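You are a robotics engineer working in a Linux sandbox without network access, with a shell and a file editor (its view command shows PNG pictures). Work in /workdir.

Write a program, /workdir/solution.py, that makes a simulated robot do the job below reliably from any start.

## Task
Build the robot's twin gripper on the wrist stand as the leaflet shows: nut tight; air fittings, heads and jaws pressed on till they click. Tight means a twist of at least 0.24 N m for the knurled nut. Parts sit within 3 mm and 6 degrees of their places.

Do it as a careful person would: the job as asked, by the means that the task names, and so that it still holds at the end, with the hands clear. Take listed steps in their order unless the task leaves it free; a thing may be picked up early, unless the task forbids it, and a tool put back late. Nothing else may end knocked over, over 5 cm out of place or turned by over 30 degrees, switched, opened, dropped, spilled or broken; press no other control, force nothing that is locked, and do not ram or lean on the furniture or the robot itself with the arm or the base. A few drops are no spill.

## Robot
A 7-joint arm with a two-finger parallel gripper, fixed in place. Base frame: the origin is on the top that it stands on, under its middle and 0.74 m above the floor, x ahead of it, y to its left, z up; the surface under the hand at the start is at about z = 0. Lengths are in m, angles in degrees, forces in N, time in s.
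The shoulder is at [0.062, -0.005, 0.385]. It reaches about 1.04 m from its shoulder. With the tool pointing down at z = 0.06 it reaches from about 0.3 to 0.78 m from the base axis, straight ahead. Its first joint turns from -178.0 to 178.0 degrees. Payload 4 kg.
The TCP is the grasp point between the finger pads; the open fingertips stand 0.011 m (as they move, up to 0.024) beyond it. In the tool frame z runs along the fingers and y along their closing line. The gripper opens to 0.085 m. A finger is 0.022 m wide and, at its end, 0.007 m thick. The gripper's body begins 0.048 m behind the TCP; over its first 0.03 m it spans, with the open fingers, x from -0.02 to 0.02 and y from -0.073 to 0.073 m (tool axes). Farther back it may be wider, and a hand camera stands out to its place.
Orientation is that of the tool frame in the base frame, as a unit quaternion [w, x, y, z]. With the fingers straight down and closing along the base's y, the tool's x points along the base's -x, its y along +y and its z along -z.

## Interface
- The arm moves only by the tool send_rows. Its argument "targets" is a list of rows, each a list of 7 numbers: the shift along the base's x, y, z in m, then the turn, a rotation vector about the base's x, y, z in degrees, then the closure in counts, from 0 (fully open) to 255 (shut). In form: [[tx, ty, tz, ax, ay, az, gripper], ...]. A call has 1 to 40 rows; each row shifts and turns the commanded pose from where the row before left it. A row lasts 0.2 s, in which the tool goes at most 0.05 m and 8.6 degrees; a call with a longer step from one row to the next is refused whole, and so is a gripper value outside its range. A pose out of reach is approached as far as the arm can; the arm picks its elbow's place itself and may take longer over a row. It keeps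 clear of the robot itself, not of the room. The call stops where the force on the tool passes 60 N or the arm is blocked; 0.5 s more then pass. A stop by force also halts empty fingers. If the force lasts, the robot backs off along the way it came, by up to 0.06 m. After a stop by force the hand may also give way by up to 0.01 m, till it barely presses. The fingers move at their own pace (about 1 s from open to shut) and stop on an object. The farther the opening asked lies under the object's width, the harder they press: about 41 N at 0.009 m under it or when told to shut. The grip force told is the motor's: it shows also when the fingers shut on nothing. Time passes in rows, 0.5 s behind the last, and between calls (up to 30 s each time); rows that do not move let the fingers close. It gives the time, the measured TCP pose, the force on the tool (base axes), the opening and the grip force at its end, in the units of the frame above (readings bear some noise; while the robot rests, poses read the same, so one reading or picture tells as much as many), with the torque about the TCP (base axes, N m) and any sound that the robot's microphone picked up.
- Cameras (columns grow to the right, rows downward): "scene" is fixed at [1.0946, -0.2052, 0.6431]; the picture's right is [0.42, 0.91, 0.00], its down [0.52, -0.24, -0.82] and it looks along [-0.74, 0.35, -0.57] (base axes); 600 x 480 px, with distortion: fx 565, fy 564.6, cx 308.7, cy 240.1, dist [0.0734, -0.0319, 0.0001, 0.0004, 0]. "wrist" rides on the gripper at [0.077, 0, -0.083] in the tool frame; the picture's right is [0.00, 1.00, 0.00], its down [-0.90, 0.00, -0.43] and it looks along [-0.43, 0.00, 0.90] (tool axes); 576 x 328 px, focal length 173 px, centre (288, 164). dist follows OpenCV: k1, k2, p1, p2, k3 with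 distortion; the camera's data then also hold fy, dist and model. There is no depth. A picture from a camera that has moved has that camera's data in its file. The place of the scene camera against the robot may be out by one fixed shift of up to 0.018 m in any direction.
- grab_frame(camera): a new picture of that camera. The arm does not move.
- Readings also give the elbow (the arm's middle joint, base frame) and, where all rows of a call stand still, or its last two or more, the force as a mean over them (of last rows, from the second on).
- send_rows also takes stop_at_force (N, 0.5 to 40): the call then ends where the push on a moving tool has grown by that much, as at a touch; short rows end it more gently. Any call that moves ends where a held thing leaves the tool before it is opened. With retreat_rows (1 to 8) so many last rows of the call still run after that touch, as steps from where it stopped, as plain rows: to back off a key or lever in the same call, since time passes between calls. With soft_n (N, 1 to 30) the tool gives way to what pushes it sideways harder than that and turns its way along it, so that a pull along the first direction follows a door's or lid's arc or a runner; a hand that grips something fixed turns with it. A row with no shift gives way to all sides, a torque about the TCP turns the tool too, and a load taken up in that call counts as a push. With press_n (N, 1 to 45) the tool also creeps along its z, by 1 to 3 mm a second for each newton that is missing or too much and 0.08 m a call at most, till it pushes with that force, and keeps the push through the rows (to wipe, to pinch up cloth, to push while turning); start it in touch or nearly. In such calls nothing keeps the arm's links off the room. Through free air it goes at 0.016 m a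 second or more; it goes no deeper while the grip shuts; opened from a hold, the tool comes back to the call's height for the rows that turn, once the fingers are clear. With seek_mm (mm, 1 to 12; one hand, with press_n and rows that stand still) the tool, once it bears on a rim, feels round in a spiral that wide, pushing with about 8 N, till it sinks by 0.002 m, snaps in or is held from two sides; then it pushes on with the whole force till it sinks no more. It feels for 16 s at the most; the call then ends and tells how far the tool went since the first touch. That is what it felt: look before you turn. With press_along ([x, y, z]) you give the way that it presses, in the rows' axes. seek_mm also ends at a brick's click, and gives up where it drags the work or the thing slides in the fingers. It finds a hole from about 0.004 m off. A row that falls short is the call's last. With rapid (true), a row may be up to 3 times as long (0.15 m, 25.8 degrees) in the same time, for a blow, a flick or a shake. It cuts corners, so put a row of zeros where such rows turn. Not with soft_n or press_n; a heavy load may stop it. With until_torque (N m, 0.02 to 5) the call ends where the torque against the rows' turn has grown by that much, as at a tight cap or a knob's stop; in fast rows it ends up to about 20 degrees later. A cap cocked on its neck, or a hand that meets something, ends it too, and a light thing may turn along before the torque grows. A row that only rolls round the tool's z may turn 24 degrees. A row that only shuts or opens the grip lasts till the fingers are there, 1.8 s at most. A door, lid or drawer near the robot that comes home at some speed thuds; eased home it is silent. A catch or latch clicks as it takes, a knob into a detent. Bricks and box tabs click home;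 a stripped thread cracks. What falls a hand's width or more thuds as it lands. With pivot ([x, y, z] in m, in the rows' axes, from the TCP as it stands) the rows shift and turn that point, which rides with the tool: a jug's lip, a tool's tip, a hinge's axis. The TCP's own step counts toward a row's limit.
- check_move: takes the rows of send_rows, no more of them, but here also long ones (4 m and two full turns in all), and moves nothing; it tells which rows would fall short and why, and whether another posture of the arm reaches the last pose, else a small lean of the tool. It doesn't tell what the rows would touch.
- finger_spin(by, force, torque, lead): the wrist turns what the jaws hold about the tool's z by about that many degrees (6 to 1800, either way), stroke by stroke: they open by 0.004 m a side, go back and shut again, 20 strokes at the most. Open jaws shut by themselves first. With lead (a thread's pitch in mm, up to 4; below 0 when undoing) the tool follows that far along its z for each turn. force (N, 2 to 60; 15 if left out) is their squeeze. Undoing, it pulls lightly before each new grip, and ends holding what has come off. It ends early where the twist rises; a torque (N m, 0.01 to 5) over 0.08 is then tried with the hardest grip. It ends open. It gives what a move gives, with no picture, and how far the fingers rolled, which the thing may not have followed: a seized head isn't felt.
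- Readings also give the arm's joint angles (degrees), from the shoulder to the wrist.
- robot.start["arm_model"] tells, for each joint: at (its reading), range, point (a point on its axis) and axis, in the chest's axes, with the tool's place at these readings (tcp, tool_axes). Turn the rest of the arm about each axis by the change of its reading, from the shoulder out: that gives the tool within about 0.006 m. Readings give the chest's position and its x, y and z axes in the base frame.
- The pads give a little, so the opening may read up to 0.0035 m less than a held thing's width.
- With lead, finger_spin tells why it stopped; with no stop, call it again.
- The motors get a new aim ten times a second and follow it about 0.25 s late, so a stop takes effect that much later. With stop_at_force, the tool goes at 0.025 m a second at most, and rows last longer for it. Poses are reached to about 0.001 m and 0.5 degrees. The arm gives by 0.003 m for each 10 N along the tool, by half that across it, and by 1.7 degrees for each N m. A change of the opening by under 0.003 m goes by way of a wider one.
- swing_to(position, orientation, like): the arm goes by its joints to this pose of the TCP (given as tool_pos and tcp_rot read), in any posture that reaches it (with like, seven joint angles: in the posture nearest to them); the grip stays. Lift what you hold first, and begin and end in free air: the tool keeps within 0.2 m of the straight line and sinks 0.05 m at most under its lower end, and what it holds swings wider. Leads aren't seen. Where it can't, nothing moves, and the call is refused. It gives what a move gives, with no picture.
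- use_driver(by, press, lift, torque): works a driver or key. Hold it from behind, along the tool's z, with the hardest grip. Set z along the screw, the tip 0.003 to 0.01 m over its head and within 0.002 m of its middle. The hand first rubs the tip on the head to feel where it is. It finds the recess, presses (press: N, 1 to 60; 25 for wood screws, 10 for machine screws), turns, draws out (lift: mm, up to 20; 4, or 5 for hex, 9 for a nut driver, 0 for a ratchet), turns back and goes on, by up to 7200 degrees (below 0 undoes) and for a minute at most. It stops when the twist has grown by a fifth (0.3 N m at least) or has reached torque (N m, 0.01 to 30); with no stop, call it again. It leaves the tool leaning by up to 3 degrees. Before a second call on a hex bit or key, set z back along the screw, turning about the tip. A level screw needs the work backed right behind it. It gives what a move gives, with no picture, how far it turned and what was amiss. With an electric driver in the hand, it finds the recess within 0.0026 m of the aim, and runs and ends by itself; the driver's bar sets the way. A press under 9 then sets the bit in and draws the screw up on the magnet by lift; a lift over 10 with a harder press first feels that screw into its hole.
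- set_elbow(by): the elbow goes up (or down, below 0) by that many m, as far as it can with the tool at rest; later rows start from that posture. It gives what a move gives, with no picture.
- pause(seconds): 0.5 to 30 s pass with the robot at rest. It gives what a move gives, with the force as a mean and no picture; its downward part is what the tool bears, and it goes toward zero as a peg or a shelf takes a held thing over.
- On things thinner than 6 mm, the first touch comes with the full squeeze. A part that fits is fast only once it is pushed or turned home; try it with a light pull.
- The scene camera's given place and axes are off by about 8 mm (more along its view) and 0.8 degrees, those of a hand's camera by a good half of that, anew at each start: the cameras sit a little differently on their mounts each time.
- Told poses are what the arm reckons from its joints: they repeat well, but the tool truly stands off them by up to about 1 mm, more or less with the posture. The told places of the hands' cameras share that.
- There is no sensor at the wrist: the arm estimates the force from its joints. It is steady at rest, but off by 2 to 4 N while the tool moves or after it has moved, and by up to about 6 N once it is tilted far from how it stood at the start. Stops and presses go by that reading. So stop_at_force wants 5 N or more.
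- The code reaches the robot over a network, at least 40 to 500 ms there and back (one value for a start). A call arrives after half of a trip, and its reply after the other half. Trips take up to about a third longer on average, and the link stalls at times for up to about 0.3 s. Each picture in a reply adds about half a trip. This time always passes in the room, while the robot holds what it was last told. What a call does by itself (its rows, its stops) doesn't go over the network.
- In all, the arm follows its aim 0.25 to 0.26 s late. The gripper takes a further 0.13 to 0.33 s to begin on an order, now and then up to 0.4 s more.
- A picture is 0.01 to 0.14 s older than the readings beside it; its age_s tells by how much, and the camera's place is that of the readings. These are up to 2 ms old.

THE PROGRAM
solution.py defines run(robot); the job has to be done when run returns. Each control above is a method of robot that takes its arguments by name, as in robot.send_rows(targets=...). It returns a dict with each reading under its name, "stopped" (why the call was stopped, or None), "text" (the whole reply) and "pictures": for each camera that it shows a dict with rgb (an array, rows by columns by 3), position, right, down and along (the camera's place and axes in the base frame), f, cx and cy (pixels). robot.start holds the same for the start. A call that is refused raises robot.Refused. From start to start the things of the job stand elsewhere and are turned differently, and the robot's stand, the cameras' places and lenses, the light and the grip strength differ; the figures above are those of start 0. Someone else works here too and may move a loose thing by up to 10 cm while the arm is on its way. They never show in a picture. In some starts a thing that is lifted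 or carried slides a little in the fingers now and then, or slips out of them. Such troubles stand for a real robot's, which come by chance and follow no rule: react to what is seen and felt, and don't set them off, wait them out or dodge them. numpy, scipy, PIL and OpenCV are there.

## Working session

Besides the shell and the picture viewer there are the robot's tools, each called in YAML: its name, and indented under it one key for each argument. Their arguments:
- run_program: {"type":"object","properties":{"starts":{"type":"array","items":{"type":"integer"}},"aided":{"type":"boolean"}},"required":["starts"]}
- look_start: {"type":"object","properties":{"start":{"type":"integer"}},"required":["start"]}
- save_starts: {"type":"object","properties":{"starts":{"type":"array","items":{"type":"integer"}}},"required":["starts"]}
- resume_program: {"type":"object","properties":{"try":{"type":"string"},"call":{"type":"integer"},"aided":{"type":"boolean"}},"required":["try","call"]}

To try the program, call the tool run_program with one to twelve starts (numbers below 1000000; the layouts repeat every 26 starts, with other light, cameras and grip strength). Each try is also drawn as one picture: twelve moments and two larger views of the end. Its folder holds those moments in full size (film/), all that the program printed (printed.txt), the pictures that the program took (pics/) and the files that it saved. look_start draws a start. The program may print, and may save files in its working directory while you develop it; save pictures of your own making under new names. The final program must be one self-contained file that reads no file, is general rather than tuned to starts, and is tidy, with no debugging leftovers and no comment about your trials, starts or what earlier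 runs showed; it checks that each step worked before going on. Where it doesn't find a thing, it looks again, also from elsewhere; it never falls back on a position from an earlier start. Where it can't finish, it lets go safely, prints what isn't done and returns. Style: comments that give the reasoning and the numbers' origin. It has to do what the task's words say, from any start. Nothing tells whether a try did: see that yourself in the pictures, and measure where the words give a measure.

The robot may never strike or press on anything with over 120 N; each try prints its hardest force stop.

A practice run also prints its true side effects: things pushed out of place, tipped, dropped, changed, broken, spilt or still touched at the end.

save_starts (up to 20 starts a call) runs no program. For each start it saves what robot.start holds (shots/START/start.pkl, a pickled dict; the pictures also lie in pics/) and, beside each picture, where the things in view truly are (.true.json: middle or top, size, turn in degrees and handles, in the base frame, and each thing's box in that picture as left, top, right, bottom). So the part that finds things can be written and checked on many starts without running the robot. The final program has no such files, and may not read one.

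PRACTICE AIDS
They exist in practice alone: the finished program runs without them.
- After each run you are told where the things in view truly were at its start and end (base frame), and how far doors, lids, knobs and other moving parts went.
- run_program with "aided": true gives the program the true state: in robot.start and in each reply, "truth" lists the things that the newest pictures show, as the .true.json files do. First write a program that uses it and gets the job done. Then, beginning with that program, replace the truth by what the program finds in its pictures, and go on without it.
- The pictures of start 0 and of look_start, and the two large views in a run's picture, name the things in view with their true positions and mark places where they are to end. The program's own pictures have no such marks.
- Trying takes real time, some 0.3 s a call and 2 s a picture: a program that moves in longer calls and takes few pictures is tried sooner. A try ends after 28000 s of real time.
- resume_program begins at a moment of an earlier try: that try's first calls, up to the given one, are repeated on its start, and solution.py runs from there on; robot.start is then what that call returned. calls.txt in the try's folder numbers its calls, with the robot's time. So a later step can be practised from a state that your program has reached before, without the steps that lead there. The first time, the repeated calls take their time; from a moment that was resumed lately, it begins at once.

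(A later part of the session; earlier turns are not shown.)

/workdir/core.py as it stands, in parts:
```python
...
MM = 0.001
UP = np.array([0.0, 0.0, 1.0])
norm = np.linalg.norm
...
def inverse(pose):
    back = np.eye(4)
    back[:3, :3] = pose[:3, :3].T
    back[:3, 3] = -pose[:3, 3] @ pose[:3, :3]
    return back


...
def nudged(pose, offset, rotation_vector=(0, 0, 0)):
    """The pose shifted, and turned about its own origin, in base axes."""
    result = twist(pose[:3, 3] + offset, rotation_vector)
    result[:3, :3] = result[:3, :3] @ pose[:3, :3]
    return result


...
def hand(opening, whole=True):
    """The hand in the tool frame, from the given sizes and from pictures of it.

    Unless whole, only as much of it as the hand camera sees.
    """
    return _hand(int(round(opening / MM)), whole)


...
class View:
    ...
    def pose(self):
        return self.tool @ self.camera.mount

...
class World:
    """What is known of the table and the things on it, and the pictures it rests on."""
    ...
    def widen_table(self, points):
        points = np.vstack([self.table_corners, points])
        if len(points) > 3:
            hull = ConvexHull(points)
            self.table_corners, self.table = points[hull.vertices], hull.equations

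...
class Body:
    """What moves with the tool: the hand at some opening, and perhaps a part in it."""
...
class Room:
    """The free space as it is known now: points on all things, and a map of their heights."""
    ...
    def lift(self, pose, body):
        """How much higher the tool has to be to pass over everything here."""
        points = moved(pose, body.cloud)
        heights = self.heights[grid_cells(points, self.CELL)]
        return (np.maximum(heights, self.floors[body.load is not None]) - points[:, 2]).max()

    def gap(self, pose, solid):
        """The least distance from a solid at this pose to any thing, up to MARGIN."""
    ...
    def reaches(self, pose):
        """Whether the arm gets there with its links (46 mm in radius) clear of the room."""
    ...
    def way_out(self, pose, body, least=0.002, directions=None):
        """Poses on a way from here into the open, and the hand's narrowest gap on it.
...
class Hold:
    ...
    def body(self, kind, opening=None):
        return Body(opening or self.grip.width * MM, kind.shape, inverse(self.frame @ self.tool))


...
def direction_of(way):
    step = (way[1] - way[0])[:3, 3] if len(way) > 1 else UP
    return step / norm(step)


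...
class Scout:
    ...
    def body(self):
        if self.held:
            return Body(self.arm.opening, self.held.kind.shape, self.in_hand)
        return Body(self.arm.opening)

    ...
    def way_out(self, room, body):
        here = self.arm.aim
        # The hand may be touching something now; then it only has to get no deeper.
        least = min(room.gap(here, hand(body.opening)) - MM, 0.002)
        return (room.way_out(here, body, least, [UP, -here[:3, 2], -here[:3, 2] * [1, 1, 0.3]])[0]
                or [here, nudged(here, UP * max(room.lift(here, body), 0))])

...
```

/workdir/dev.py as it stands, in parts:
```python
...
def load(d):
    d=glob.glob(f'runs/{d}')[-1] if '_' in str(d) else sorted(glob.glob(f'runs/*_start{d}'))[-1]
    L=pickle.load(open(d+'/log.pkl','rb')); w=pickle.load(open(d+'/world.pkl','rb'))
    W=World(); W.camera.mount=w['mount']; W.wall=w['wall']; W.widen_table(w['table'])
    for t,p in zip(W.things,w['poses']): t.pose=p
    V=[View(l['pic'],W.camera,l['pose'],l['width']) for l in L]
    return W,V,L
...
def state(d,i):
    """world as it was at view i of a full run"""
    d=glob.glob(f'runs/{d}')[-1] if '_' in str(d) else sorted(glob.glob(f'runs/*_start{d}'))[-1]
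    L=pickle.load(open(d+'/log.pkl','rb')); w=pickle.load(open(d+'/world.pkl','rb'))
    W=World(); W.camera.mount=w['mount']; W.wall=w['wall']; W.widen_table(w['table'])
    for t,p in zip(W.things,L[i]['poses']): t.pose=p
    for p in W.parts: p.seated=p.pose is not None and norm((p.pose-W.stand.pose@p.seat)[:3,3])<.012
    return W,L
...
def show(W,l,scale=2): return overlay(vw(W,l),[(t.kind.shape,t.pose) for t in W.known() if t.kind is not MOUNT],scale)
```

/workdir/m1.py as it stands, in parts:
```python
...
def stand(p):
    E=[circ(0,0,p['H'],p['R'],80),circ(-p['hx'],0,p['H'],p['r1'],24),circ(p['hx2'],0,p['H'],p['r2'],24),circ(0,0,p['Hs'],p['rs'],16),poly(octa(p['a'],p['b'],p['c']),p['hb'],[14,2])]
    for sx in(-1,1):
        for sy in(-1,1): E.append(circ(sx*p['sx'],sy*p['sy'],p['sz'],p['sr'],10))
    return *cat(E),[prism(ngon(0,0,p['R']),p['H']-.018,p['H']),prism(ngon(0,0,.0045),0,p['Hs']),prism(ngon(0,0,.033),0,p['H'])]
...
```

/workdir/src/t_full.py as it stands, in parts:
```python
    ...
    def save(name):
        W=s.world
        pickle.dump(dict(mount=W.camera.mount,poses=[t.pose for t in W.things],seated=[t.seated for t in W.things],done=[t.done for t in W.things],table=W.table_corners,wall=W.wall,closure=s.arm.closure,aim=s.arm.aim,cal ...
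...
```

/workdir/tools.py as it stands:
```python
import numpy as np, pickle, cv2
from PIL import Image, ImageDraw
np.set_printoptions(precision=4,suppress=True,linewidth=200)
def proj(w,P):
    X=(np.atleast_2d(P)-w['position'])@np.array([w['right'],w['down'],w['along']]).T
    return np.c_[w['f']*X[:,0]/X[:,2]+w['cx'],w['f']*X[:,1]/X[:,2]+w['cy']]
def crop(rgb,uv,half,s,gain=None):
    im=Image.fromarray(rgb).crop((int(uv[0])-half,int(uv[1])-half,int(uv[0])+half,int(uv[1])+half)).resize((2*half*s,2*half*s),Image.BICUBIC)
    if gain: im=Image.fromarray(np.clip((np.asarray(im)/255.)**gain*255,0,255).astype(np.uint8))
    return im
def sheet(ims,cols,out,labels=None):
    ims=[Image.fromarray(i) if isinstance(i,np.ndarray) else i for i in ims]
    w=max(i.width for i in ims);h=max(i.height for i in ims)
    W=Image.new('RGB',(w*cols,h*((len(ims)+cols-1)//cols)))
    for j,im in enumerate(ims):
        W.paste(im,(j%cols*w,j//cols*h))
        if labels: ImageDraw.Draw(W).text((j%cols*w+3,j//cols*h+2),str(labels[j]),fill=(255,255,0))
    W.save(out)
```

```bash
cd /workdir; n=$(grep -n BLOCKED runs/042_start321/log.txt | head -1 | cut -d: -f1); sed -n "$((n-14)),$((n+16))p" runs/042_start321/log.txt | cut -c1-2200; grep -l -i "blocked" runs/*/printed.txt runs/*/log.txt 2>/dev/null
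```

```text
[212 581s] closed 17.2 None F [ 1.1 -0.4  0. ] grip 34.6
[213 581s] grasped v43 [0. 0. 0.] 0.72 err (array([-0.9, -0. , -0.6]), 0)
[217 587s] held v44 [0.1 0.  0.3] 0.72  [-0.1  0.   0.6] 0.71 err (array([-0.6,  0.4, -0.1]), 0)
[217 587s] seat v44 [-0.6 -1.6  0.1 -0.3] 0.7 held err (array([-0.6,  0.4, -0.1]), 0)
[218 588s] push [ 0.8 -0.5 14.5] aim [ 0.  0. 14.] F [ 0.8 -1.   0. ]  17.2
[219 590s] push [ 0.2 -0.5  3.7] aim [0. 0. 3.] F [ 0.9 -1.3 -3.2]  17.2
[220 592s]   * send_rows {} None snap
[220 592s] push [-0.5 -0.6 -0.4] aim [ 0.  0. -4.] F [-2.6 -0.6  7.7] snap 17.2
[223 595s] height v45 [-0.9  1.3  0.1] 0.87 err (array([ 0.7, -0.6, -0.5]), 0)
[223 595s] STEP blue gripper head cpu 69
[228 602s] confirm v46 blue gripper head [434.4 547.5   0.1] moved [-0.3  0.6  0. ] err (array([ 0.1,  0.1, -0.5]), -0.1) cost 4.5 lean 25 spin -75 seat True w42 off0 pitch 0
[231 608s] closed 42.0 None F [ 0.  -1.1  0.9] grip 33.8
[232 608s] grasped v47 [0. 0. 0.] 0.63 err (array([-0.9,  0.7, -0.7]), -0.3)
[233 611s]   * send_rows {} stopped in row 9: the arm was blocked; the commanded pose is now the measured one None
[233 611s] BLOCKED t: 610.9 | tool_pos: [0.4439, 0.5367, 0.0787] | tcp_rot: [-0.055, 0.927, -0.317, -0.19] | wrist_force: [2.6, 2.1, -4.8] | wrist_torque: [-0.17, 0.59, 0.28] | width: 0.042 | finger_force: 34.1 | joint angles: [44.1, 71.4, 0.2, 48.2, -24.7, 67.1, -70.7] | elbow: [0.35, 0.2738, 0.519] | joints allow a turn about the tool's z of: [110.0, -270.0] | chest position: [-0.0001, 0.0, 0.3846] | chest axes: [[1.0, 0.0001, -0.0001], [-0.0001, 1.0, 0.0001], [0.0001, -0.0001, 1.0]] | stops so far: 1 | stopped in row 9: the arm was blocked; the commanded pose is now the measured one [[0.0, 0.0, 0.0074, 0.0, 0.0, 0.0, 252.0], [0.0, 0.0, 0.0148, 0.0, 0.0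, 0.0, 252.0], [0.0, 0.0, 0.0222, 0.0, 0.0, 0.0, 252.0], [0.0, 0.0, 0.0222, 0.0, 0.0, 0.0, 252.0], [0.0, 0.0, 0.0222, 0.0, 0.0, 0.0, 252.0], [0.0, 0.0, 0.0222, 0.0, 0.0, 0.0, 252.0], [-0.0128, -0.0065, 0.0095, -0.0521, -0.0832, -2.483, 252.0], [-0.0196, -0.0102, 0.0027, -0.0111, -0.0354, -3.8268, 252.0], [-0.0194, -0.0105, 0.0027, 0.0715, 0.0768, -3.8347, 252.0], [-0.0128, -0.0072, 0.0018, 0.0936, 0.1145, -2.5577, 252.0], [-0.0064, -0.0037, 0.0009, 0.06, 0.0757, -1.2785, 252.0]]
[233 611s] PRINT Trying again: the arm was stopped on its way: stopped in row 9: the arm was blocked; the commanded pose is now the measured one.
[234 617s]   * send_rows {} None pop
[237 619s] held v48 [0.2 0.  0.2] 0.07  [0.9 0.  0.6] 0.08 err (array([-20.8,  -0.3,  12. ]), -0.8)
[239 622s]   * send_rows {'stop_at_force': 8} stopped in row 5: the force on the tool changed by as much as was asked; the commanded pose now lies on the row's line, as far along as the tool got None
[239 622s] push [ 1.2 -1.2 19.5] aim [ 0.   0.  19.4] F [ 1.3  0.2 -3.9] snappop 41.6
[244 628s] confirm v49 blue gripper head [ 60.  400.    0.1] moved None err None cost 2.3 lean 5 spin -87 seat True w42 off0 pitch 0
[244 628s] PRINT Trying again: the blue gripper head isn't where it was seen.
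[260 653s] recovered v52 blue gripper head 0 (array([114.5, 400.1,  42. ]), 'up', [0.0, 1.0, 0.0], 'flat', np.True_, 'err', (array([0. , 0.2, 0. ]), -0.1)) cpu 80
[270 672s] confirm v53 blue gripper head [114.5 400.1  42. ] moved [ 0.3 -0.3  0. ] err (array([ 0.3, -0.2,  0. ]), -0.1) cost 6.7 lean 60 spin -123 seat True w42 off0 pitch 0
[273 678s] closed 42.0 None F [ 0.9 -0.9  0. ] grip 34.3
[274 678s] grasped v54 [0. 0. 0.] 0.55 err (array([-0.3, -0.3, -0.3]), 0.2)
[283 691s] held v55 [0.  0.  0.1] 0.68  [0.1 0.  0.1] 0.7 err (array([-0.3,  0.6, -0.6]), -0.1)
[283 691s] seat v55 [ 0.1 -0.5 -0.1 -0.4] 0.7 held err (array([-0.3,  0.6, -0.6]), -0.1)
[284 693s] push [-0.5  0.4 13. ] aim [ 0.  0. 13.] F [-0.6  0.2 -5.1]  42.0
[285 695s] push [-0.1 -0.2  3. ] aim [0. 0. 3.] F [ 0.5  0.3 -2.8]  42.0
[286 697s]   * send_rows {} None snap
runs/013_start114/printed.txt
runs/041_start321/printed.txt
runs/042_start321/printed.txt
runs/042_start321/log.txt
```

```bash
cd /workdir; sed -n 1598,1825p solution.py; cat dev.py | head -60; ls runs/042_start321
```

```text
# ------------------------------------------------------------------ grasps

RELEASE = 0.006         # how much wider than a part the fingers open to let it go
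STEEPEST = 62           # lean of the tool; beyond it the palm or the camera meets the table


@dataclass
class Hold:
    """A way to have a part in the hand."""
    grip: Grip
    frame: np.ndarray       # the grip's frame in the part's: it closes along y
    tool: np.ndarray        # the tool's pose in the grip's frame
    cost: float

    def body(self, kind, opening=None):
        return Body(opening or self.grip.width * MM, kind.shape, inverse(self.frame @ self.tool))


def lean_of(pose):
    return angle_of(-pose[2, 2])


def direction_of(way):
    step = (way[1] - way[0])[:3, 3] if len(way) > 1 else UP
    return step / norm(step)


@lru_cache(maxsize=None)
def place_pads(grip, tilt, floors):
    """The best few poses of the tool in the grip's frame, each with how poorly it holds.

    The tool leans by `tilt` about the closing line. Each floor (a, b, c) keeps the
    fingertips to a x + b z > c, in mm.
    """
    axes = turn("y", tilt) @ POINTING_DOWN
    across, along = axes[::2, 0], axes[::2, 2]
    tips = np.stack(np.meshgrid(np.arange(-30.0, 31), np.arange(-30.0, 60, 0.5)), -1)
    tips = tips.reshape(-1, 2)
    spare = np.min([tips @ floor[:2] - 11 * abs(across @ floor[:2]) - floor[2]
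                    for floor in floors], axis=0)
    tips, spare = tips[spare >= 0], spare[spare >= 0]
    heights = np.arange(grip.low + 0.5, grip.high)
    sideways, depth = ((tips @ axis)[:, None] - heights * axis[1] for axis in (across, along))
    # A pad is 22 mm wide. Its rim counts less, as the aim may be 2 mm out, and so does its
    # root, where a load makes the fingers curl. This gives how many mm of the axis it covers.
    cover = (np.clip((11 - np.abs(sideways)) / 4, 0, 1) * np.clip(depth / 3, 0, 1)
             * np.clip((28 - depth) / 8, 0, 1)).sum(1)
    merit = (cover - np.abs(sideways.mean(1)) / 20 + np.minimum(spare, 4) / 3) * (cover > 3)
    result = []
    while len(result) < 5 and merit.max(initial=0) > 0:
        best = merit.argmax()
        result.append((shift(tips[best, 0] * MM, 0, tips[best, 1] * MM) @ axes
                       @ shift(z=-fingertip(grip.width * MM)), 8 / cover[best] + len(result)))
        merit[norm(tips - tips[best], axis=1) < 6] = 0
    return result


def resting(kind, frame, pitch):
    """The pose of a grip's frame, pitched about its y, when the part rests on the table."""
    pose = turn("y", pitch)
    return shift(z=-kind.shape.bottom(pose @ inverse(frame))) @ pose


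def holds_for(part, grip, pitch, seat):
    """The holds by which a part can be taken where it is and set down, the easiest first.

    It is to be set down with the grip's frame pitched by `pitch`, on its seat or the table.
    """
    kind, result = part.kind, []
    ground = max(kind.shape.bottom(part.pose), 0)
    tilts = np.arange(-180, 180, 5)
    pointing = np.array([(turn("y", tilt) @ POINTING_DOWN)[:3, 2] for tilt in tilts])
    for twin in kind.twins(reversed_too=True):
        frame = twin @ grip.frame
        here, there = shift(z=-ground) @ part.pose @ frame, resting(kind, frame, pitch)
        # On a closing line steeper than 35 degrees, one finger would have to go under it.
        if abs(here[2, 1]) > 0.57 or (grip.frame[2, 2] < 0.5 and here[2, 2] < 0.8):
            continue
        floors = [(0, 1, max(kind.sunk + 2, grip.free_below) if seat else grip.free_below)]
        for pose in (here, there):
            low = 1.5 - pose[2, 3] / MM + abs(pose[2, 1]) * (grip.width / 2 + 15)
            floors.append((round(pose[2, 0], 2), round(pose[2, 2], 2), round(low, 1)))
        leans = angle_of(-pointing @ np.transpose([here[2, :3], there[2, :3]]))
        for tilt, lean in zip(tilts, leans):
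            if lean.max() <= STEEPEST and not (seat and lean[1] > 40):
                # The push on the seat asks more of a grip, and of a leaning tool, than the table.
                cost = grip.cost * (1 + seat) + ((lean / (40, 20 if seat else 40)) ** 2).sum()
                result += [Hold(grip, frame, tool, cost + poor)
                           for tool, poor in place_pads(grip, int(tilt), tuple(floors))]
    return sorted(result, key=lambda hold: hold.cost)


def pose_cost(room, pose, body, wanted_gap, directions=None):
    """How awkward a tool pose is, and the way out of it; infinite where it can't be had."""
    spin = abs(stance_of(pose)[5])
    if spin > SPIN_LIMIT or pose[2, 2] > 0 or hand(body.opening).bottom(pose) < MM:
        return np.inf, None
    way, gap = room.way_out(pose, body, wanted_gap / 3, directions)
    if way is None:
        return np.inf, None
    span = norm(elbow_and_wrist(pose)[1] - SHOULDER)
    strain = max(span - 0.70, 0.29 - span, 0) / 0.02
    return 4 * max(1 - gap / wanted_gap, 0) + (spin / SPIN_LIMIT) ** 4 + strain, way


def best_release(room, kind, hold, goals, spin):
    """The cost and the pose of the best of these poses for a held part, coming from a spin."""
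    body = hold.body(kind, hold.grip.width * MM + RELEASE)
    tools = [goal @ hold.frame @ hold.tool for goal, _ in goals]
    costs = [extra + abs(stance_of(tool)[5] - spin) / 200 for tool, (_, extra) in zip(tools, goals)]
    best = np.inf, None
    for index in np.argsort(costs):
        if costs[index] >= best[0]:
            break
        cost = costs[index] + pose_cost(room, tools[index], body, 0.003, [UP])[0]
        if cost < best[0]:
            best = cost, goals[index][0]
    return best


def table_goals(room, world, kind, frame, pitch):
    """Poses, each with a cost, for a part put down on a free spot with its grip so pitched."""
    rest = resting(kind, frame, pitch) @ inverse(frame)
    rest[:2, 3] -= moved(rest, kind.shape.middle)[:2]
    goals = [(shift(*spot) @ turn("z", yaw) @ rest, rank / 2)
             for rank, spot in enumerate(room.free_spots(world.stand.pose))
             for yaw in range(0, 360, 20)]
    return [goal for goal in goals if room.gap(goal[0], kind.shape) > 0.012]


def seat_goals(world, part):
    return [(world.seat_of(part) @ twin, 0) for twin in part.kind.twins(reversed_too=True)]


@dataclass
class Plan:
    cost: float
    hold: Hold = None               # None if there is no way
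    opening: float = None           # on the way in
    way_in: np.ndarray = None       # from the part back to where the hand comes from
    pitch: float = None             # how the grip's frame is to be pitched at the end
    to_seat: bool = None


def ends_for(part, aside, onward):
    """What may be done with a part in one go, the best first: (detour, grip, pitch).

    A detour by the table costs 6, and as much again for each that must follow it. One that
    leaves the part no more upright costs more with each attempt, and with `onward` is left out.
    """
    kind, ends = part.kind, []
    now = 1 if kind.is_upright(part.pose) else round(part.pose[2, 2])
    for grip, pitch in itertools.product(kind.grips, (0, 90, -90, 180)):
        upright = round((turn("y", pitch) @ inverse(grip.frame))[2, 2])
        if grip.hangs:
            # This is the one way to get the bar off its back.
            ends += [(6, grip, pitch)] if now < 1 and pitch == 180 else []
            continue
        if upright == 1 and not aside:
            ends.append((0, grip, pitch))
        can_lie = grip.frame[2, 2] > 0.5 and SIDE in kind.falls
        if (pitch == 0 or can_lie) and (upright > now or not onward):
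            idling = 2 * max(part.attempts - 1, 0) * (upright <= now)
            ends.append((12 - 6 * upright + idling, grip, pitch))
    return sorted(ends, key=lambda end: end[0] + end[1].cost)


def plan_grasp(world, part, spin, aside=False, limit=np.inf, onward=False):
    """The best way to take a part: straight to its seat, or else first to a better place.

    With `aside` it is only to be put on a free spot. Ways that cost over `limit` aren't sought.
    """
    kind, best = part.kind, Plan(limit)
    with_it, without = Room(world), Room(world, part)
    for detour, grip, pitch in ends_for(part, aside, onward):
        releases = {}
        for hold in holds_for(part, grip, pitch, not detour) if detour < best.cost else ():
            pose = part.pose @ hold.frame @ hold.tool
            cost = detour + hold.cost + abs(stance_of(pose)[5] - spin) / 400 + sum(
                4 for tried in part.tries if norm(step_between(tried, pose)[1]) < 20)
            # All twins of a hold end alike, so the release is worked out once for them.
            key = hold.tool.round(4).tobytes()
            if cost + releases.get(key, 0) >= best.cost:
                continue
            # The fingers come in 8 mm from the part on either side, or 4 mm in a tight spot.
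            options = []
            for spare, wanted_gap, extra in ((0.016, 0.006, 0), (0.008, 0.005, 1)):
                opening = min(grip.width * MM + spare, FULL_OPENING)
                awkward, way = pose_cost(with_it, pose, Body(opening), wanted_gap)
                options.append((cost + awkward + extra, opening, way))
                if awkward < 2:
                    break
            cost, opening, way = min(options, key=first_item)
            if cost >= best.cost:
                continue
            if key not in releases:
                goals = (table_goals(without, world, kind, hold.frame, pitch) if detour
                         else seat_goals(world, part))
                releases[key] = best_release(without, kind, hold, goals, 0)[0]
            if cost + releases[key] < best.cost and without.way_out(pose, hold.body(kind))[0]:
                back = direction_of(way)
                eye = (nudged(pose, back * LOOK_OFF) @ CAMERA_MOUNT)[:3, 3]
                cost += releases[key] + 2 * world.hides(part, eye)
                if cost < best.cost:
                    best = Plan(cost, hold, opening, back, pitch, not detour)
    return best


def plan_press(world, part, spin):
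    """The tool pose in which the fingertips bear on a seated part's top; None if there is none."""
    kind, room, stand = part.kind, Room(world), world.stand.pose
    body, best = Body(kind.straddle * MM), (np.inf, None)
    # Over the bar's middle line, nothing is tipped.
    spot = nudged(part.pose, UP * kind.top * MM - stand[:3, 1] * part.seat[1, 3])[:3, 3]
    # Close to the robot the tool has to lean; then it is the fingertips' lower corners that bear.
    for lean, side in itertools.product((0, 8, -8, 16, -16, 24, -24),
                                        range(0, 360, min(kind.period, 180))):
        tool = (shift(*spot) @ turn("z", bearing(stand[:, 0]) + kind.askew + side)
                @ turn("y", lean) @ shift(-0.011 * np.sign(lean), 0, fingertip(body.opening))
                @ POINTING_DOWN)
        cost = abs(lean) / 4 + abs(stance_of(tool)[5] - spin) / 400
        if cost < best[0]:
            cost += pose_cost(room, nudged(tool, UP * 0.003), body, 0.002, [UP])[0]
            best = min(best, (cost, tool), key=first_item)
    return best[1]


from tools import *
import core
from core import *
import glob,time
KINDS={k.name:k for k in vars(core).values() if isinstance(k,Kind)}
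def tpose(t): return shift(t['centre'][0],t['centre'][1],t['foot_top_z'][0])@turn('z',t['yaw'])
def truths(L):
    out=[]
    for l in L:
        for t in l['truth'] or []:
            if not any(o['name']==t['name'] and norm(np.array(o['centre'])-t['centre'])<0.004 for o in out): out.append(t)
    return out
def error(kind,pose,T):
    ts=[t for t in T if t['name']==kind.name]
    if not ts: return None
    m=moved(pose,kind.shape.middle); t=min(ts,key=lambda t:norm(t['centre']-m))
    p=kind.period; return ((m-t['centre'])[:2]*1000).round(1).tolist(), (0 if p==15 else round(float((bearing(pose[:,0])-t['yaw']+p/2)%p-p/2),1))
def overlay(view,items,scale=2,gamma=.6):
    im=Image.fromarray(((view.image/255.).clip(0,1)**gamma*255).astype('u1'));im=im.resize((im.width*scale,im.height*scale),Image.BICUBIC);D=ImageDraw.Draw(im)
    for i,(sh,T) in enumerate(items):
        s=Sighting(view,sh,lambda x:inverse(view.pose)@T,[o for j,o in enumerate(items) if j!=i])
        k=s.edge_points(None)
        for u in (view.pixels(moved(s.place(0),sh.edges[k]))+.5)*scale: D.point([u[0],u[1]],fill=(255,0,0))
    return im
def load(d):
    d=glob.glob(f'runs/{d}')[-1] if '_' in str(d) else sorted(glob.glob(f'runs/*_start{d}'))[-1]
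    L=pickle.load(open(d+'/log.pkl','rb')); w=pickle.load(open(d+'/world.pkl','rb'))
    W=World(); W.camera.mount=w['mount']; W.wall=w['wall']; W.widen_table(w['table'])
    for t,p in zip(W.things,w['poses']): t.pose=p
    V=[View(l['pic'],W.camera,l['pose'],l['width']) for l in L]
    return W,V,L
def around(view,items,p,half=60,scale=3):
    u=view.pixels(moved(inverse(view.pose),np.array(p)))
    im=overlay(view,items,scale); return im.crop([int(scale*x) for x in (u[0]-half,u[1]-half,u[0]+half,u[1]+half)])
def state(d,i):
    """world as it was at view i of a full run"""
    d=glob.glob(f'runs/{d}')[-1] if '_' in str(d) else sorted(glob.glob(f'runs/*_start{d}'))[-1]
    L=pickle.load(open(d+'/log.pkl','rb')); w=pickle.load(open(d+'/world.pkl','rb'))
    W=World(); W.camera.mount=w['mount']; W.wall=w['wall']; W.widen_table(w['table'])
    for t,p in zip(W.things,L[i]['poses']): t.pose=p
    for p in W.parts: p.seated=p.pose is not None and norm((p.pose-W.stand.pose@p.seat)[:3,3])<.012
    return W,L
def vw(W,l): return View(l['pic'],W.camera,l['pose'],l['width'])
def show(W,l,scale=2): return overlay(vw(W,l),[(t.kind.shape,t.pose) for t in W.known() if t.kind is not MOUNT],scale)
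calls.txt
ck_145.pkl
ck_161.pkl
ck_189.pkl
ck_206.pkl
ck_223.pkl
ck_25.pkl
ck_389.pkl
ck_40.pkl
ck_407.pkl
ck_55.pkl
film
film.png
log.pkl
log.txt
pics
printed.txt
solution.py
world.pkl
```

```bash
cd /workdir; cat > t40.py <<'E'
from dev import *
np.set_printoptions(precision=4,suppress=True,linewidth=160)
W,L=state('042_start321',47)
l=L[47]; part=[p for p in W.parts if p.kind.name.startswith('blue')][0]
print('held',l['held'],l['in_hand'],l['pose'],l['width'])
print(part.pose, W.stand.pose)
for p in W.parts: print(p.kind.name,p.seated,None if p.pose is None else p.pose[:3,3])
room=Room(W,part); body=Body(l['width'],part.kind.shape,inverse(l['pose'])@part.pose); here=l['pose']
for d in (UP,-here[:3,2],-here[:3,2]*[1,1,.3]):
    d=d/norm(d); print('dir',d)
    for s in np.arange(0,.13,.012):
        a=nudged(here,d*s); print('  ',round(s,3),room.reaches(a),round(room.gap(a,hand(body.opening))*1000,1),round(room.gap(a@body.load_pose,body.load)*1000,1),round(room.lift(a,body)*1000))
print(room.way_out(here,body,0.002,[UP,-here[:3,2],-here[:3,2]*[1,1,.3]])[1])
a=show(W,L[46],2); b=show(W,L[47],2); im=Image.new('RGB',(a.width,a.height*2)); im.paste(a); im.paste(b,(0,a.height)); im.save('t40.png')
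E
python t40.py
```

```text
held 11 [[ 0.     -0.9049 -0.4257  0.0111]
 [-1.     -0.      0.      0.    ]
 [-0.      0.4257 -0.9049  0.042 ]
 [ 0.      0.      0.      1.    ]] [[ 0.7735 -0.519  -0.3636  0.4411]
 [-0.4695 -0.8548  0.2213  0.5445]
 [-0.4257 -0.0005 -0.9049  0.0428]
 [ 0.      0.      0.      1.    ]] 0.042
[[ 0.519  -0.8548 -0.0002  0.4344]
 [ 0.8548  0.519  -0.0004  0.5486]
 [ 0.0005  0.      1.      0.0001]
 [ 0.      0.      0.      1.    ]] [[-0.7083  0.7059  0.      0.3148]
 [-0.7059 -0.7083  0.      0.4632]
 [ 0.      0.      1.      0.    ]
 [ 0.      0.      0.      1.    ]]
thick dowel True [0.3367 0.4851 0.047 ]
thin dowel True [0.2928 0.4413 0.047 ]
carrier bar True [0.3148 0.4632 0.06  ]
thick washer True [0.3148 0.4632 0.072 ]
knurled nut True [0.3148 0.4632 0.082 ]
air fitting True [0.3948 0.543  0.062 ]
air fitting True [0.2347 0.3834 0.062 ]
blue gripper head False [0.4344 0.5486 0.0001]
orange gripper head False [0.1076 0.5556 0.0001]
black vee jaw False [0.4532 0.4279 0.0001]
black vee jaw False [0.4553 0.7229 0.0001]
white vee jaw False [0.0244 0.2687 0.0001]
white vee jaw False [0.2168 0.0779 0.0001]
dir [0. 0. 1.]
   0.0 True 3.7 6.8 119
   0.012 True 5.5 3.1 107
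   0.024 True 0.4 -4.3 95
   0.036 True -1.8 -8.1 83
   0.048 True 1.5 -10.3 71
   0.06 True 8.6 -9.9 59
   0.072 True 8.9 -3.8 47
   0.084 True 16.2 -3.2 35
   0.096 True 20.0 -2.9 23
   0.108 True 20.0 9.0 11
   0.12 True 20.0 20.0 -1
dir [ 0.3636 -0.2213  0.9049]
   0.0 True 3.7 6.8 119
   0.012 True 9.0 4.0 108
   0.024 True 10.7 -2.2 97
   0.036 True 10.7 -4.7 86
   0.048 True 12.7 -6.2 76
   0.06 True 18.0 -4.6 65
   0.072 True 20.0 -0.6 54
   0.084 True 20.0 4.1 42
   0.096 True 20.0 15.0 12
   0.108 True 20.0 20.0 -6
   0.12 True 20.0 20.0 -18
dir [ 0.7203 -0.4383  0.5377]
   0.0 True 3.7 6.8 119
   0.012 True 11.4 5.4 113
   0.024 True 19.1 2.8 106
   0.036 True 20.0 2.4 100
   0.048 True 20.0 7.8 73
   0.06 True 20.0 16.2 58
   0.072 True 20.0 20.0 -9
   0.084 True 20.0 20.0 -15
   0.096 True 20.0 20.0 -22
   0.108 True 20.0 20.0 -28
   0.12 True 20.0 20.0 -35
0.0037439
```

View /workdir/t40.png

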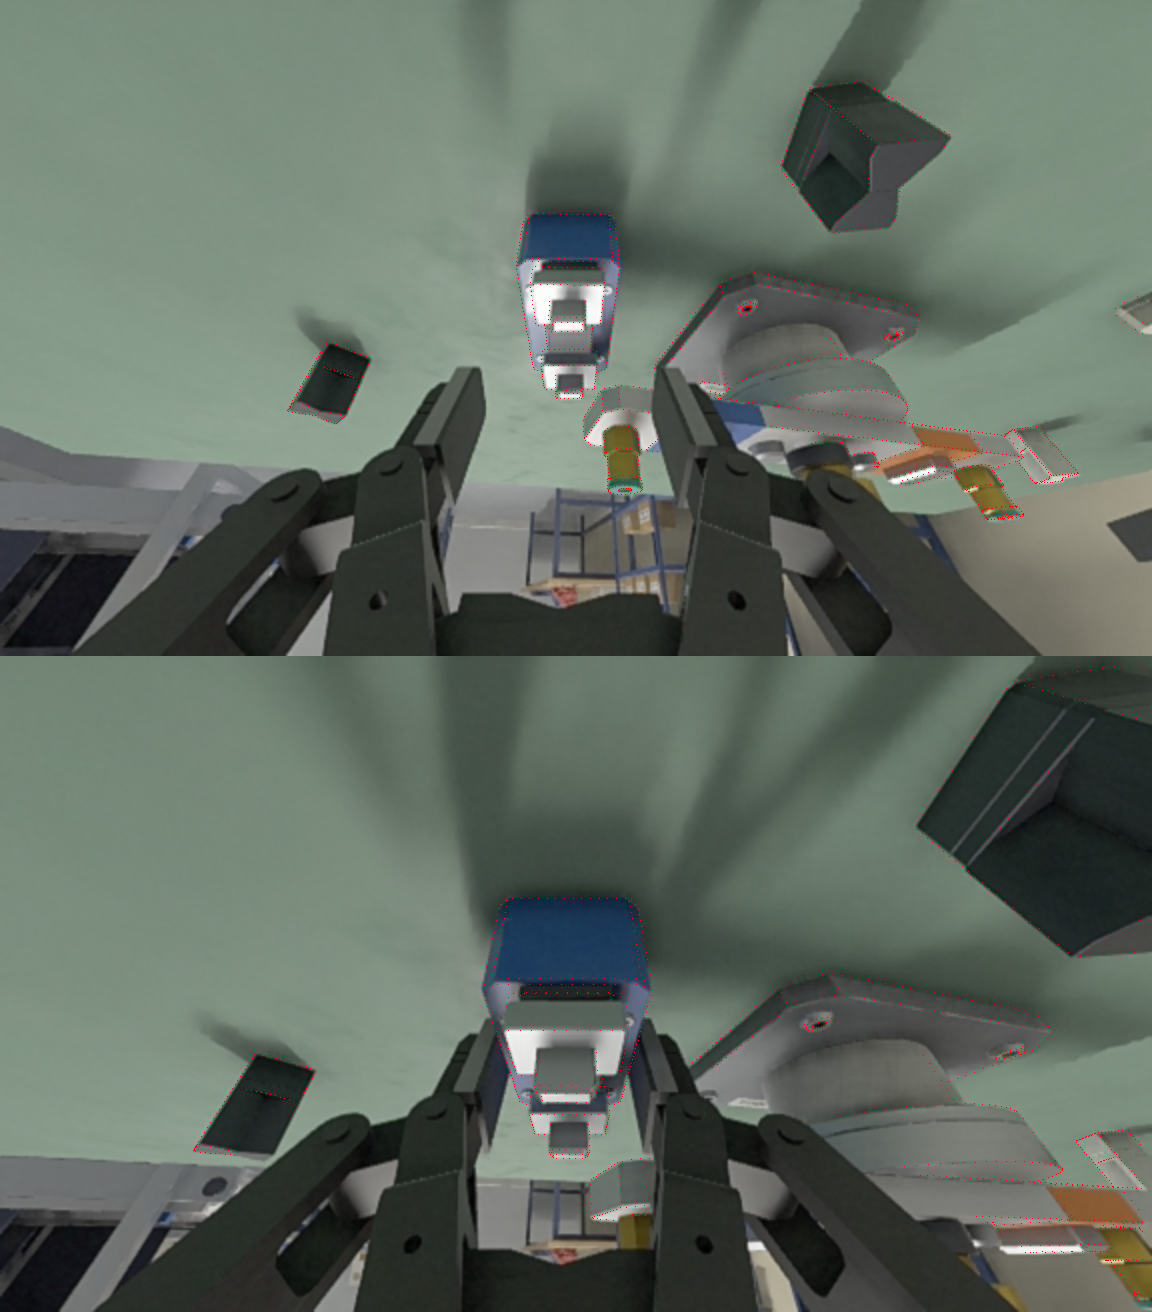

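```bash
cd /workdir; sed -n 1823,1836p solution.py; sed -n 1888,2005p solution.py; grep -n "way_out" solution.py; cat t31.py; nproc
```

```text
    return best[1]


def hemmed_in(world, spin):
    """The loose parts near the stand that would be awkward to take once the assembly grows."""
    future, result = world.imagined(), []
    for part, double in zip(world.parts, future.parts):
        if (part in world.loose() and part.base is not STAND
                and norm(part.middle - world.stand.middle) < 0.32
                and plan_grasp(future, double, spin, limit=8).hold is None):
            result.append(part)
        double.pose = world.seat_of(part)
    return result

    goal = best_release(room, BAR, Hold(hold.grip, hold.frame, tools[-1], 0), goals, spin)[1]
    return None if goal is None else (goal, [goal @ hold.frame @ pose for pose in tools])


# ------------------------------------------- parts that no proper grasp fits

def slide_lines(room, part):
    """For each way a part can slide, the best first: the direction, lengths, and their gains."""
    # It rides over small things, such as the screw heads on the stand's foot.
    shape, pose = part.kind.shape, nudged(part.pose, UP * 0.004)
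    # A long part needs more room, as an error in its turn tells at its ends.
    leeway, lines = min(room.gap(pose, shape), max(shape.radius / 12, 0.003)) - MM, []
    for heading in range(0, 360, 20):
        way = turn("z", heading)[:3, 0]
        lengths = np.array(list(itertools.takewhile(
            lambda length: room.gap(nudged(pose, way * length), shape) > leeway,
            np.arange(0, 0.095, 0.01))))
        ends = part.middle + lengths[:, None] * way
        # Only in the middle of its reach can the hand lean every way that it may have to.
        reach = norm((ends - SHOULDER)[:, :2], axis=1)
        merits = np.minimum(room.openness(ends), 0.06) - np.abs(reach - np.clip(reach, 0.36, 0.6))
        # Even where it is no more in the open, it may come to lie better.
        lines.append((way, lengths, merits - merits[0] + lengths / 5))
    return sorted(lines, key=lambda line: -line[2].max())


def pinch_round(points, attitude, floor):
    """An opening and a tool pose, turned so, in which the pads get some hold on these points."""
    opening = np.ptp(points @ attitude[:3, 1]) + 0.007
    tips = shift(*(points.min(0) + points.max(0)) / 2) @ attitude @ shift(z=0.004)
    tips[2, 3] = max(tips[2, 3], floor + np.abs(attitude[2, :2]) @ (0.011, opening / 2 + 0.007))
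    x, y, z = moved(inverse(tips), points).T
    # Unless they cover its widest stretch, they would squeeze it out.
    covered = y[(np.abs(x) < 0.011) & (z < 0) & (z > -0.028)]
    if opening > FULL_OPENING or not len(covered) or np.ptp(covered) < 0.8 * np.ptp(y):
        return None
    return opening, tips @ shift(0, (y.min() + y.max()) / 2, -fingertip(opening))


def push_behind(points, attitude, floor, way):
    """An opening of 0 and a tool pose, turned so, with the fingertips 5 mm behind these points."""
    # Fingers that lean far over a part would only press it down.
    if way @ attitude[:3, 2] < -0.55 or floor > points[:, 2].max() - 0.005:
        return None
    tips = moved(attitude, hand(0).corners[hand(0).corners[:, 2] > 0.02])
    middle = np.append((points.min(0) + points.max(0))[:2] / 2, floor - tips[:, 2].min())
    behind = (points @ way).min() - (tips @ way).max() - 0.005
    return 0, shift(*middle + way * (behind - middle @ way)) @ attitude


def roomiest(with_it, without, part, place, way=None):
    """The few openings and poses from `place` that leave the hand the most room.

    They are tried at random, and then ever closer around the best. With a `way`, the
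    hand also needs room 25 mm further along it.
    """
    points = moved(part.pose, part.kind.shape.skin)
    low, span = np.array([0, 0, 0, points[:, 2].min() + 0.003]), np.array([75, 360, 360, 0.015])
    random = np.random.default_rng(len(part.tries))

    def rated(choice):
        lean, side, spin, floor = np.maximum(choice, low)
        found = place(points, turn("z", side) @ turn("y", lean) @ turn("z", spin) @ POINTING_DOWN,
                      floor)
        if (found is None or not without.reaches(found[1])
                or abs(stance_of(found[1])[5]) > SPIN_LIMIT
                or any(alike(tried, found[1], 0.01, 15) for tried in part.tries)):
            return -1, choice, None
        pose, solid = found[1], hand(found[0])
        gaps = [with_it.gap(pose, solid), solid.bottom(pose)]
        if way is not None:
            gaps.append(without.gap(nudged(pose, way * 0.025), solid))
        return min(gaps), choice, found

    trials = map(rated, low + random.random((3000 if way is None else 600, 4)) * span)
    for best in sorted(trials, key=first_item)[-6 if way is None else -2:]:
        for scale in np.linspace(1, 0.2, 150):
            change = random.normal(0, scale, 4) * (5, 8, 8, 0.003)
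            best = max(best, rated(best[1] + change), key=first_item)
        if best[0] > 0.5 * MM:
            yield best[2]


def grips_in_place(room, part):
    """For each grip that would not do to lift the part, an opening and a pose to drag it by."""
    for grip in part.kind.grips:
        opening = grip.width * MM + 0.012
        holds = holds_for(part, grip, 0 if part.kind.is_upright(part.pose) else 180, False)
        for hold in holds if grip.hangs else ():
            pose = part.pose @ hold.frame @ hold.tool
            if pose_cost(room, pose, Body(opening), 0.006)[0] < 3:
                yield opening, pose
                break


def plan_slide(world, part):
    """How to drag or push a part into the open; None if there is no way.

    Returns the opening, the way in, and the tool's first and last pose.
    """
    with_it, without = Room(world), Room(world, part)
    lines, options = slide_lines(without, part), []
    # Dragging comes first, as it takes the part toward where the hand has room.
    means = [(grips_in_place(with_it, part), lines),
             (roomiest(with_it, without, part, pinch_round), lines)]
    means += [(roomiest(with_it, without, part, partial(push_behind, way=line[0]), line[0]), [line])
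              for line in lines if line[2].max() > 0.01]
    for starts, its_lines in means:
        for opening, start in starts:
            way_in = pose_cost(with_it, start, Body(opening), 0.3 * MM)[1]
            for way, lengths, gains in its_lines if way_in else ():
                for length, gain in zip(lengths, gains):
                    end = nudged(start, way * (length + 0.005))
                    if not without.reaches(end) or without.gap(end, hand(opening)) < 0:
                        break
                    if gain > 0.005:
                        options.append((gain, (opening, direction_of(way_in), start, end)))
        if options:
1513:    def way_out(self, pose, body, least=0.002, directions=None):
1696:    way, gap = room.way_out(pose, body, wanted_gap / 3, directions)
1798:            if cost + releases[key] < best.cost and without.way_out(pose, hold.body(kind))[0]:
2085:    def way_out(self, room, body):
2089:        return (room.way_out(here, body, least, [UP, -here[:3, 2], -here[:3, 2] * [1, 1, 0.3]])[0]
2094:        self.glide(self.way_out(self.room(), self.body()))
2102:        way_out = self.way_out(room, body)
2103:        way_in = room.way_out(goal, body, MM, None if direction is None else [direction, UP])[0]
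2104:        route = way_in and room.route(self.arm.stance(way_out[-1]), stance_of(way_in[-1]), body)
2107:        self.glide(way_out + route)
# every layout: what happens at the bar step (ideal world), face up and on its back
from dev import *
np.set_printoptions(suppress=True,linewidth=200)
import os,sys,re
for L in map(int,sys.argv[1:]) if len(sys.argv)>1 else range(26):
    d=[d for pat in ('024','021','020') for d in sorted(glob.glob(f'runs/{pat}_start*')) if int(d.split('start')[1])%26==L and os.path.exists(d+'/world.pkl')][0]
    c=int(re.search(r'\[(\d+) \d+s\] STEP carrier',open(d+'/log.txt').read()).group(1))
    out=f'L{L}'
    for back in (0,1):
        w=pickle.load(open(f'{d}/ck_{c}.pkl','rb')); W=World(); W.camera.mount=w['mount']; W.wall=w['wall']; W.widen_table(w['table'])
        for t,p,q in zip(W.things,w['poses'],w['seated']): t.pose=p; t.seated=t.done=q
        p=W.parts[2]; t0=time.time(); out+=' |'
        if p.pose is None: continue
        if back: p.pose=p.pose@shift(z=.021)@turn('x',180)
        for n in range(5):
            p.attempts+=1; pl=plan_grasp(W,p,0)
            if pl.hold is None:
                s=plan_slide(W,p)
                if s is None: out+=' STUCK'; break
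                p.pose=nudged(p.pose,(s[3]-s[2])[:3,3]); out+=f' slide(o{s[0]*1000:.0f},{norm((s[3]-s[2])[:3,3])*1000:.0f})'; continue
            out+=f' {pl.cost:.0f}/{pl.hold.grip.frame[0,3]*1000:.0f}'
            if pl.to_seat: break
            if pl.hold.grip.hangs:
                r=plan_turn_over(W,pl.hold,0)
                if r is None: out+=' NOTURN'; break
                room=Room(W,p); body=pl.hold.body(BAR); g=p.pose@pl.hold.frame@pl.hold.tool
                wo=room.way_out(g,body,.002,[UP,-g[:3,2],-g[:3,2]*[1,1,.3]])[0]; wi=room.way_out(r[1][0],body,MM,[UP])[0]
                rt=wo and wi and room.route(stance_of(wo[-1]),stance_of(wi[-1]),body)
                out+=f' turn(top {max(x[2,3] for x in rt):.2f})' if rt else f" NOROUTE {wo and stance_of(wo[-1]).round(2)} {wi and stance_of(wi[-1]).round(2)} leaf {W.leaflet.middle.round(2)}"; p.pose=r[0]
            else:
                g=place_for(W,p,pl.hold,pl.pitch,0)
                if g is None: out+=' NOPLACE'; break
                p.pose=g; out+=' put'
        out+=f' {time.time()-t0:.0f}s'
    print(out,flush=True)
2
```

```bash
cd /workdir; cat > t41.py <<'E'
from dev import *
import re,sys,multiprocessing as mp
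def one(d):
    out=[]
    try:
        L=pickle.load(open(d+'/log.pkl','rb')); w=pickle.load(open(d+'/world.pkl','rb'))
    except Exception: return out
    for i in map(int,re.findall(r'grasped v(\d+)',open(d+'/log.txt').read())):
        l=L[i]
        if l.get('held') is None: continue
        W=World(); W.camera.mount=w['mount']; W.wall=w['wall']; W.widen_table(w['table'])
        if len(W.things)!=len(l['poses']): return out
        for t,p in zip(W.things,l['poses']): t.pose=p
        for p in W.parts: p.seated=p.pose is not None and norm((p.pose-W.stand.pose@p.seat)[:3,3])<.012
        part=W.things[l['held']]; room=Room(W,part); body=Body(l['width'],part.kind.shape,l['in_hand']); here=l['pose']
        least=min(room.gap(here,hand(body.opening))-MM,.002)
        way,g=room.way_out(here,body,least,[UP,-here[:3,2],-here[:3,2]*[1,1,.3]])
        if way is None: out.append((d,i,part.kind.name,'NONE',room.reaches(here),round(room.gap(here,hand(body.opening))*1000,1),round(room.gap(here@body.load_pose,body.load)*1000,1))); continue
        lg=[room.gap(a@body.load_pose,body.load) for a in way]
        out.append((d,i,part.kind.name,'ok',round(float(g)*1000,1),round(float(lg[0])*1000,1),round(float(min(lg))*1000,1),direction_of(way).round(2).tolist()))
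    return out
ds=[d for d in sorted(glob.glob('runs/0*_start*')) if int(d[5:8])>=20]
with mp.Pool(4) as P: R=sum(P.map(one,ds),[])
print(len(ds),len(R))
for r in R:
    if r[3]=='NONE' or r[6]<min(5,r[5]-1) or r[7][2]<.99: print(r)
E
time python t41.py 2>&1 | cut -c1-170 | tail -70
```

```text
115 1059
('runs/021_start156', 31, 'carrier bar', 'ok', 8.0, 20.0, 12.9, [0.34, 0.0, 0.94])
('runs/021_start158', 31, 'blue gripper head', 'ok', 4.3, 15.8, 7.6, [0.44, -0.55, 0.71])
('runs/021_start159', 17, 'carrier bar', 'NONE', True, np.float32(4.2), np.float32(20.0))
('runs/021_start161', 31, 'air fitting', 'ok', 2.4, 20.0, 4.4, [0.0, 0.0, 1.0])
('runs/021_start161', 67, 'white vee jaw', 'ok', 6.1, 15.9, 7.1, [-0.06, -0.49, 0.87])
('runs/021_start163', 20, 'carrier bar', 'ok', 20.0, 20.0, 4.6, [-0.15, 0.49, 0.86])
('runs/021_start163', 53, 'black vee jaw', 'ok', 9.0, 18.6, 18.6, [-0.24, 0.24, 0.94])
('runs/021_start164', 33, 'air fitting', 'ok', 2.2, 20.0, 12.5, [0.08, -0.5, 0.86])
('runs/021_start164', 39, 'air fitting', 'ok', 1.8, -1.3, -1.3, [-0.04, -0.7, 0.71])
('runs/021_start165', 43, 'blue gripper head', 'ok', 1.9, 6.5, 2.9, [0.75, -0.47, 0.46])
('runs/021_start166', 46, 'black vee jaw', 'ok', 5.0, 15.9, 4.4, [0.22, 0.17, 0.96])
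('runs/024_start168', 29, 'carrier bar', 'ok', 15.1, 17.2, 2.8, [0.09, 0.0, 1.0])
('runs/024_start169', 19, 'black vee jaw', 'ok', 6.5, 20.0, 6.7, [0.49, 0.31, 0.82])
('runs/024_start170', 42, 'orange gripper head', 'ok', 14.3, 17.9, 10.0, [0.48, -0.32, 0.82])
('runs/024_start177', 31, 'knurled nut', 'ok', 9.5, 20.0, 15.6, [-0.19, 0.46, 0.87])
('runs/024_start178', 20, 'blue gripper head', 'ok', 2.6, 20.0, 4.2, [0.9, 0.26, 0.34])
('runs/024_start179', 39, 'air fitting', 'ok', 2.4, 17.0, 4.8, [0.0, 0.0, 1.0])
('runs/027_start181', 46, 'air fitting', 'ok', 4.5, 20.0, 11.1, [-0.05, 0.5, 0.86])
('runs/027_start184', 40, 'blue gripper head', 'ok', 4.5, 15.5, 7.2, [0.44, -0.55, 0.71])
('runs/027_start185', 23, 'carrier bar', 'NONE', True, np.float32(5.2), np.float32(20.0))
('runs/027_start200', 60, 'air fitting', 'ok', 3.5, -0.1, -0.1, [0.45, -0.47, 0.76])
('runs/027_start200', 93, 'black vee jaw', 'ok', 5.3, -3.7, -3.7, [0.48, 0.73, 0.49])
('runs/030_start187', 61, 'knurled nut', 'ok', 10.4, 20.0, 20.0, [-0.08, 0.64, 0.77])
('runs/030_start187', 110, 'white vee jaw', 'ok', 5.5, 15.9, 7.1, [-0.06, -0.5, 0.87])
('runs/030_start187', 126, 'white vee jaw', 'ok', 2.5, 9.7, 9.0, [0.36, 0.35, 0.87])
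('runs/030_start188', 50, 'knurled nut', 'ok', 8.9, 13.3, 13.3, [0.64, 0.02, 0.77])
('runs/030_start189', 20, 'carrier bar', 'ok', 20.0, 20.0, 4.6, [-0.14, 0.48, 0.86])
('runs/030_start189', 135, 'black vee jaw', 'ok', 9.0, 18.6, 18.6, [-0.24, 0.24, 0.94])
('runs/030_start190', 49, 'air fitting', 'ok', 4.5, 20.0, 9.5, [0.0, -0.34, 0.94])
('runs/030_start190', 100, 'white vee jaw', 'ok', 4.7, 20.0, 6.6, [0.23, -0.67, 0.71])
('runs/030_start191', 74, 'blue gripper head', 'ok', 1.8, 6.5, 2.9, [0.76, -0.46, 0.46])
('runs/030_start194', 31, 'carrier bar', 'ok', 15.2, 15.7, 2.5, [0.09, 0.01, 1.0])
('runs/030_start195', 37, 'black vee jaw', 'ok', 7.3, 20.0, 8.0, [0.49, 0.29, 0.82])
('runs/030_start196', 48, 'orange gripper head', 'ok', 13.7, 17.4, 9.7, [0.48, -0.31, 0.82])
('runs/031_start202', 30, 'carrier bar', 'NONE', False, np.float32(20.0), np.float32(20.0))
('runs/031_start203', 38, 'knurled nut', 'ok', 7.1, 20.0, 13.7, [-0.14, 0.48, 0.87])
('runs/031_start204', 17, 'blue gripper head', 'ok', 2.2, 20.0, 3.9, [0.91, 0.26, 0.34])
('runs/031_start204', 30, 'knurled nut', 'ok', 2.3, 20.0, 3.3, [0.48, -0.6, 0.64])
('runs/031_start207', 63, 'air fitting', 'ok', 4.3, 20.0, 9.7, [0.01, 0.5, 0.86])
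('runs/032_start206', 7, 'carrier bar', 'NONE', True, np.float32(8.3), np.float32(-2.9))
('runs/034_start210', 27, 'blue gripper head', 'ok', 4.0, 15.5, 7.3, [0.45, -0.55, 0.71])
('runs/034_start210', 33, 'carrier bar', 'NONE', True, np.float32(4.7), np.float32(20.0))
('runs/037_start211', 1, 'carrier bar', 'NONE', True, np.float32(10.3), np.float32(20.0))
('runs/038_start210', 23, 'blue gripper head', 'ok', 8.9, 15.8, 9.9, [0.52, -0.63, 0.57])
('runs/038_start215', 20, 'carrier bar', 'ok', 20.0, 20.0, 4.6, [-0.14, 0.48, 0.86])
('runs/039_start210', 22, 'blue gripper head', 'ok', 5.3, 15.6, 8.3, [0.48, -0.6, 0.64])
('runs/042_start321', 47, 'blue gripper head', 'ok', 3.7, 6.8, 2.4, [0.72, -0.44, 0.54])
real	0m32.293s
user	0m55.431s
sys	0m3.825s
```

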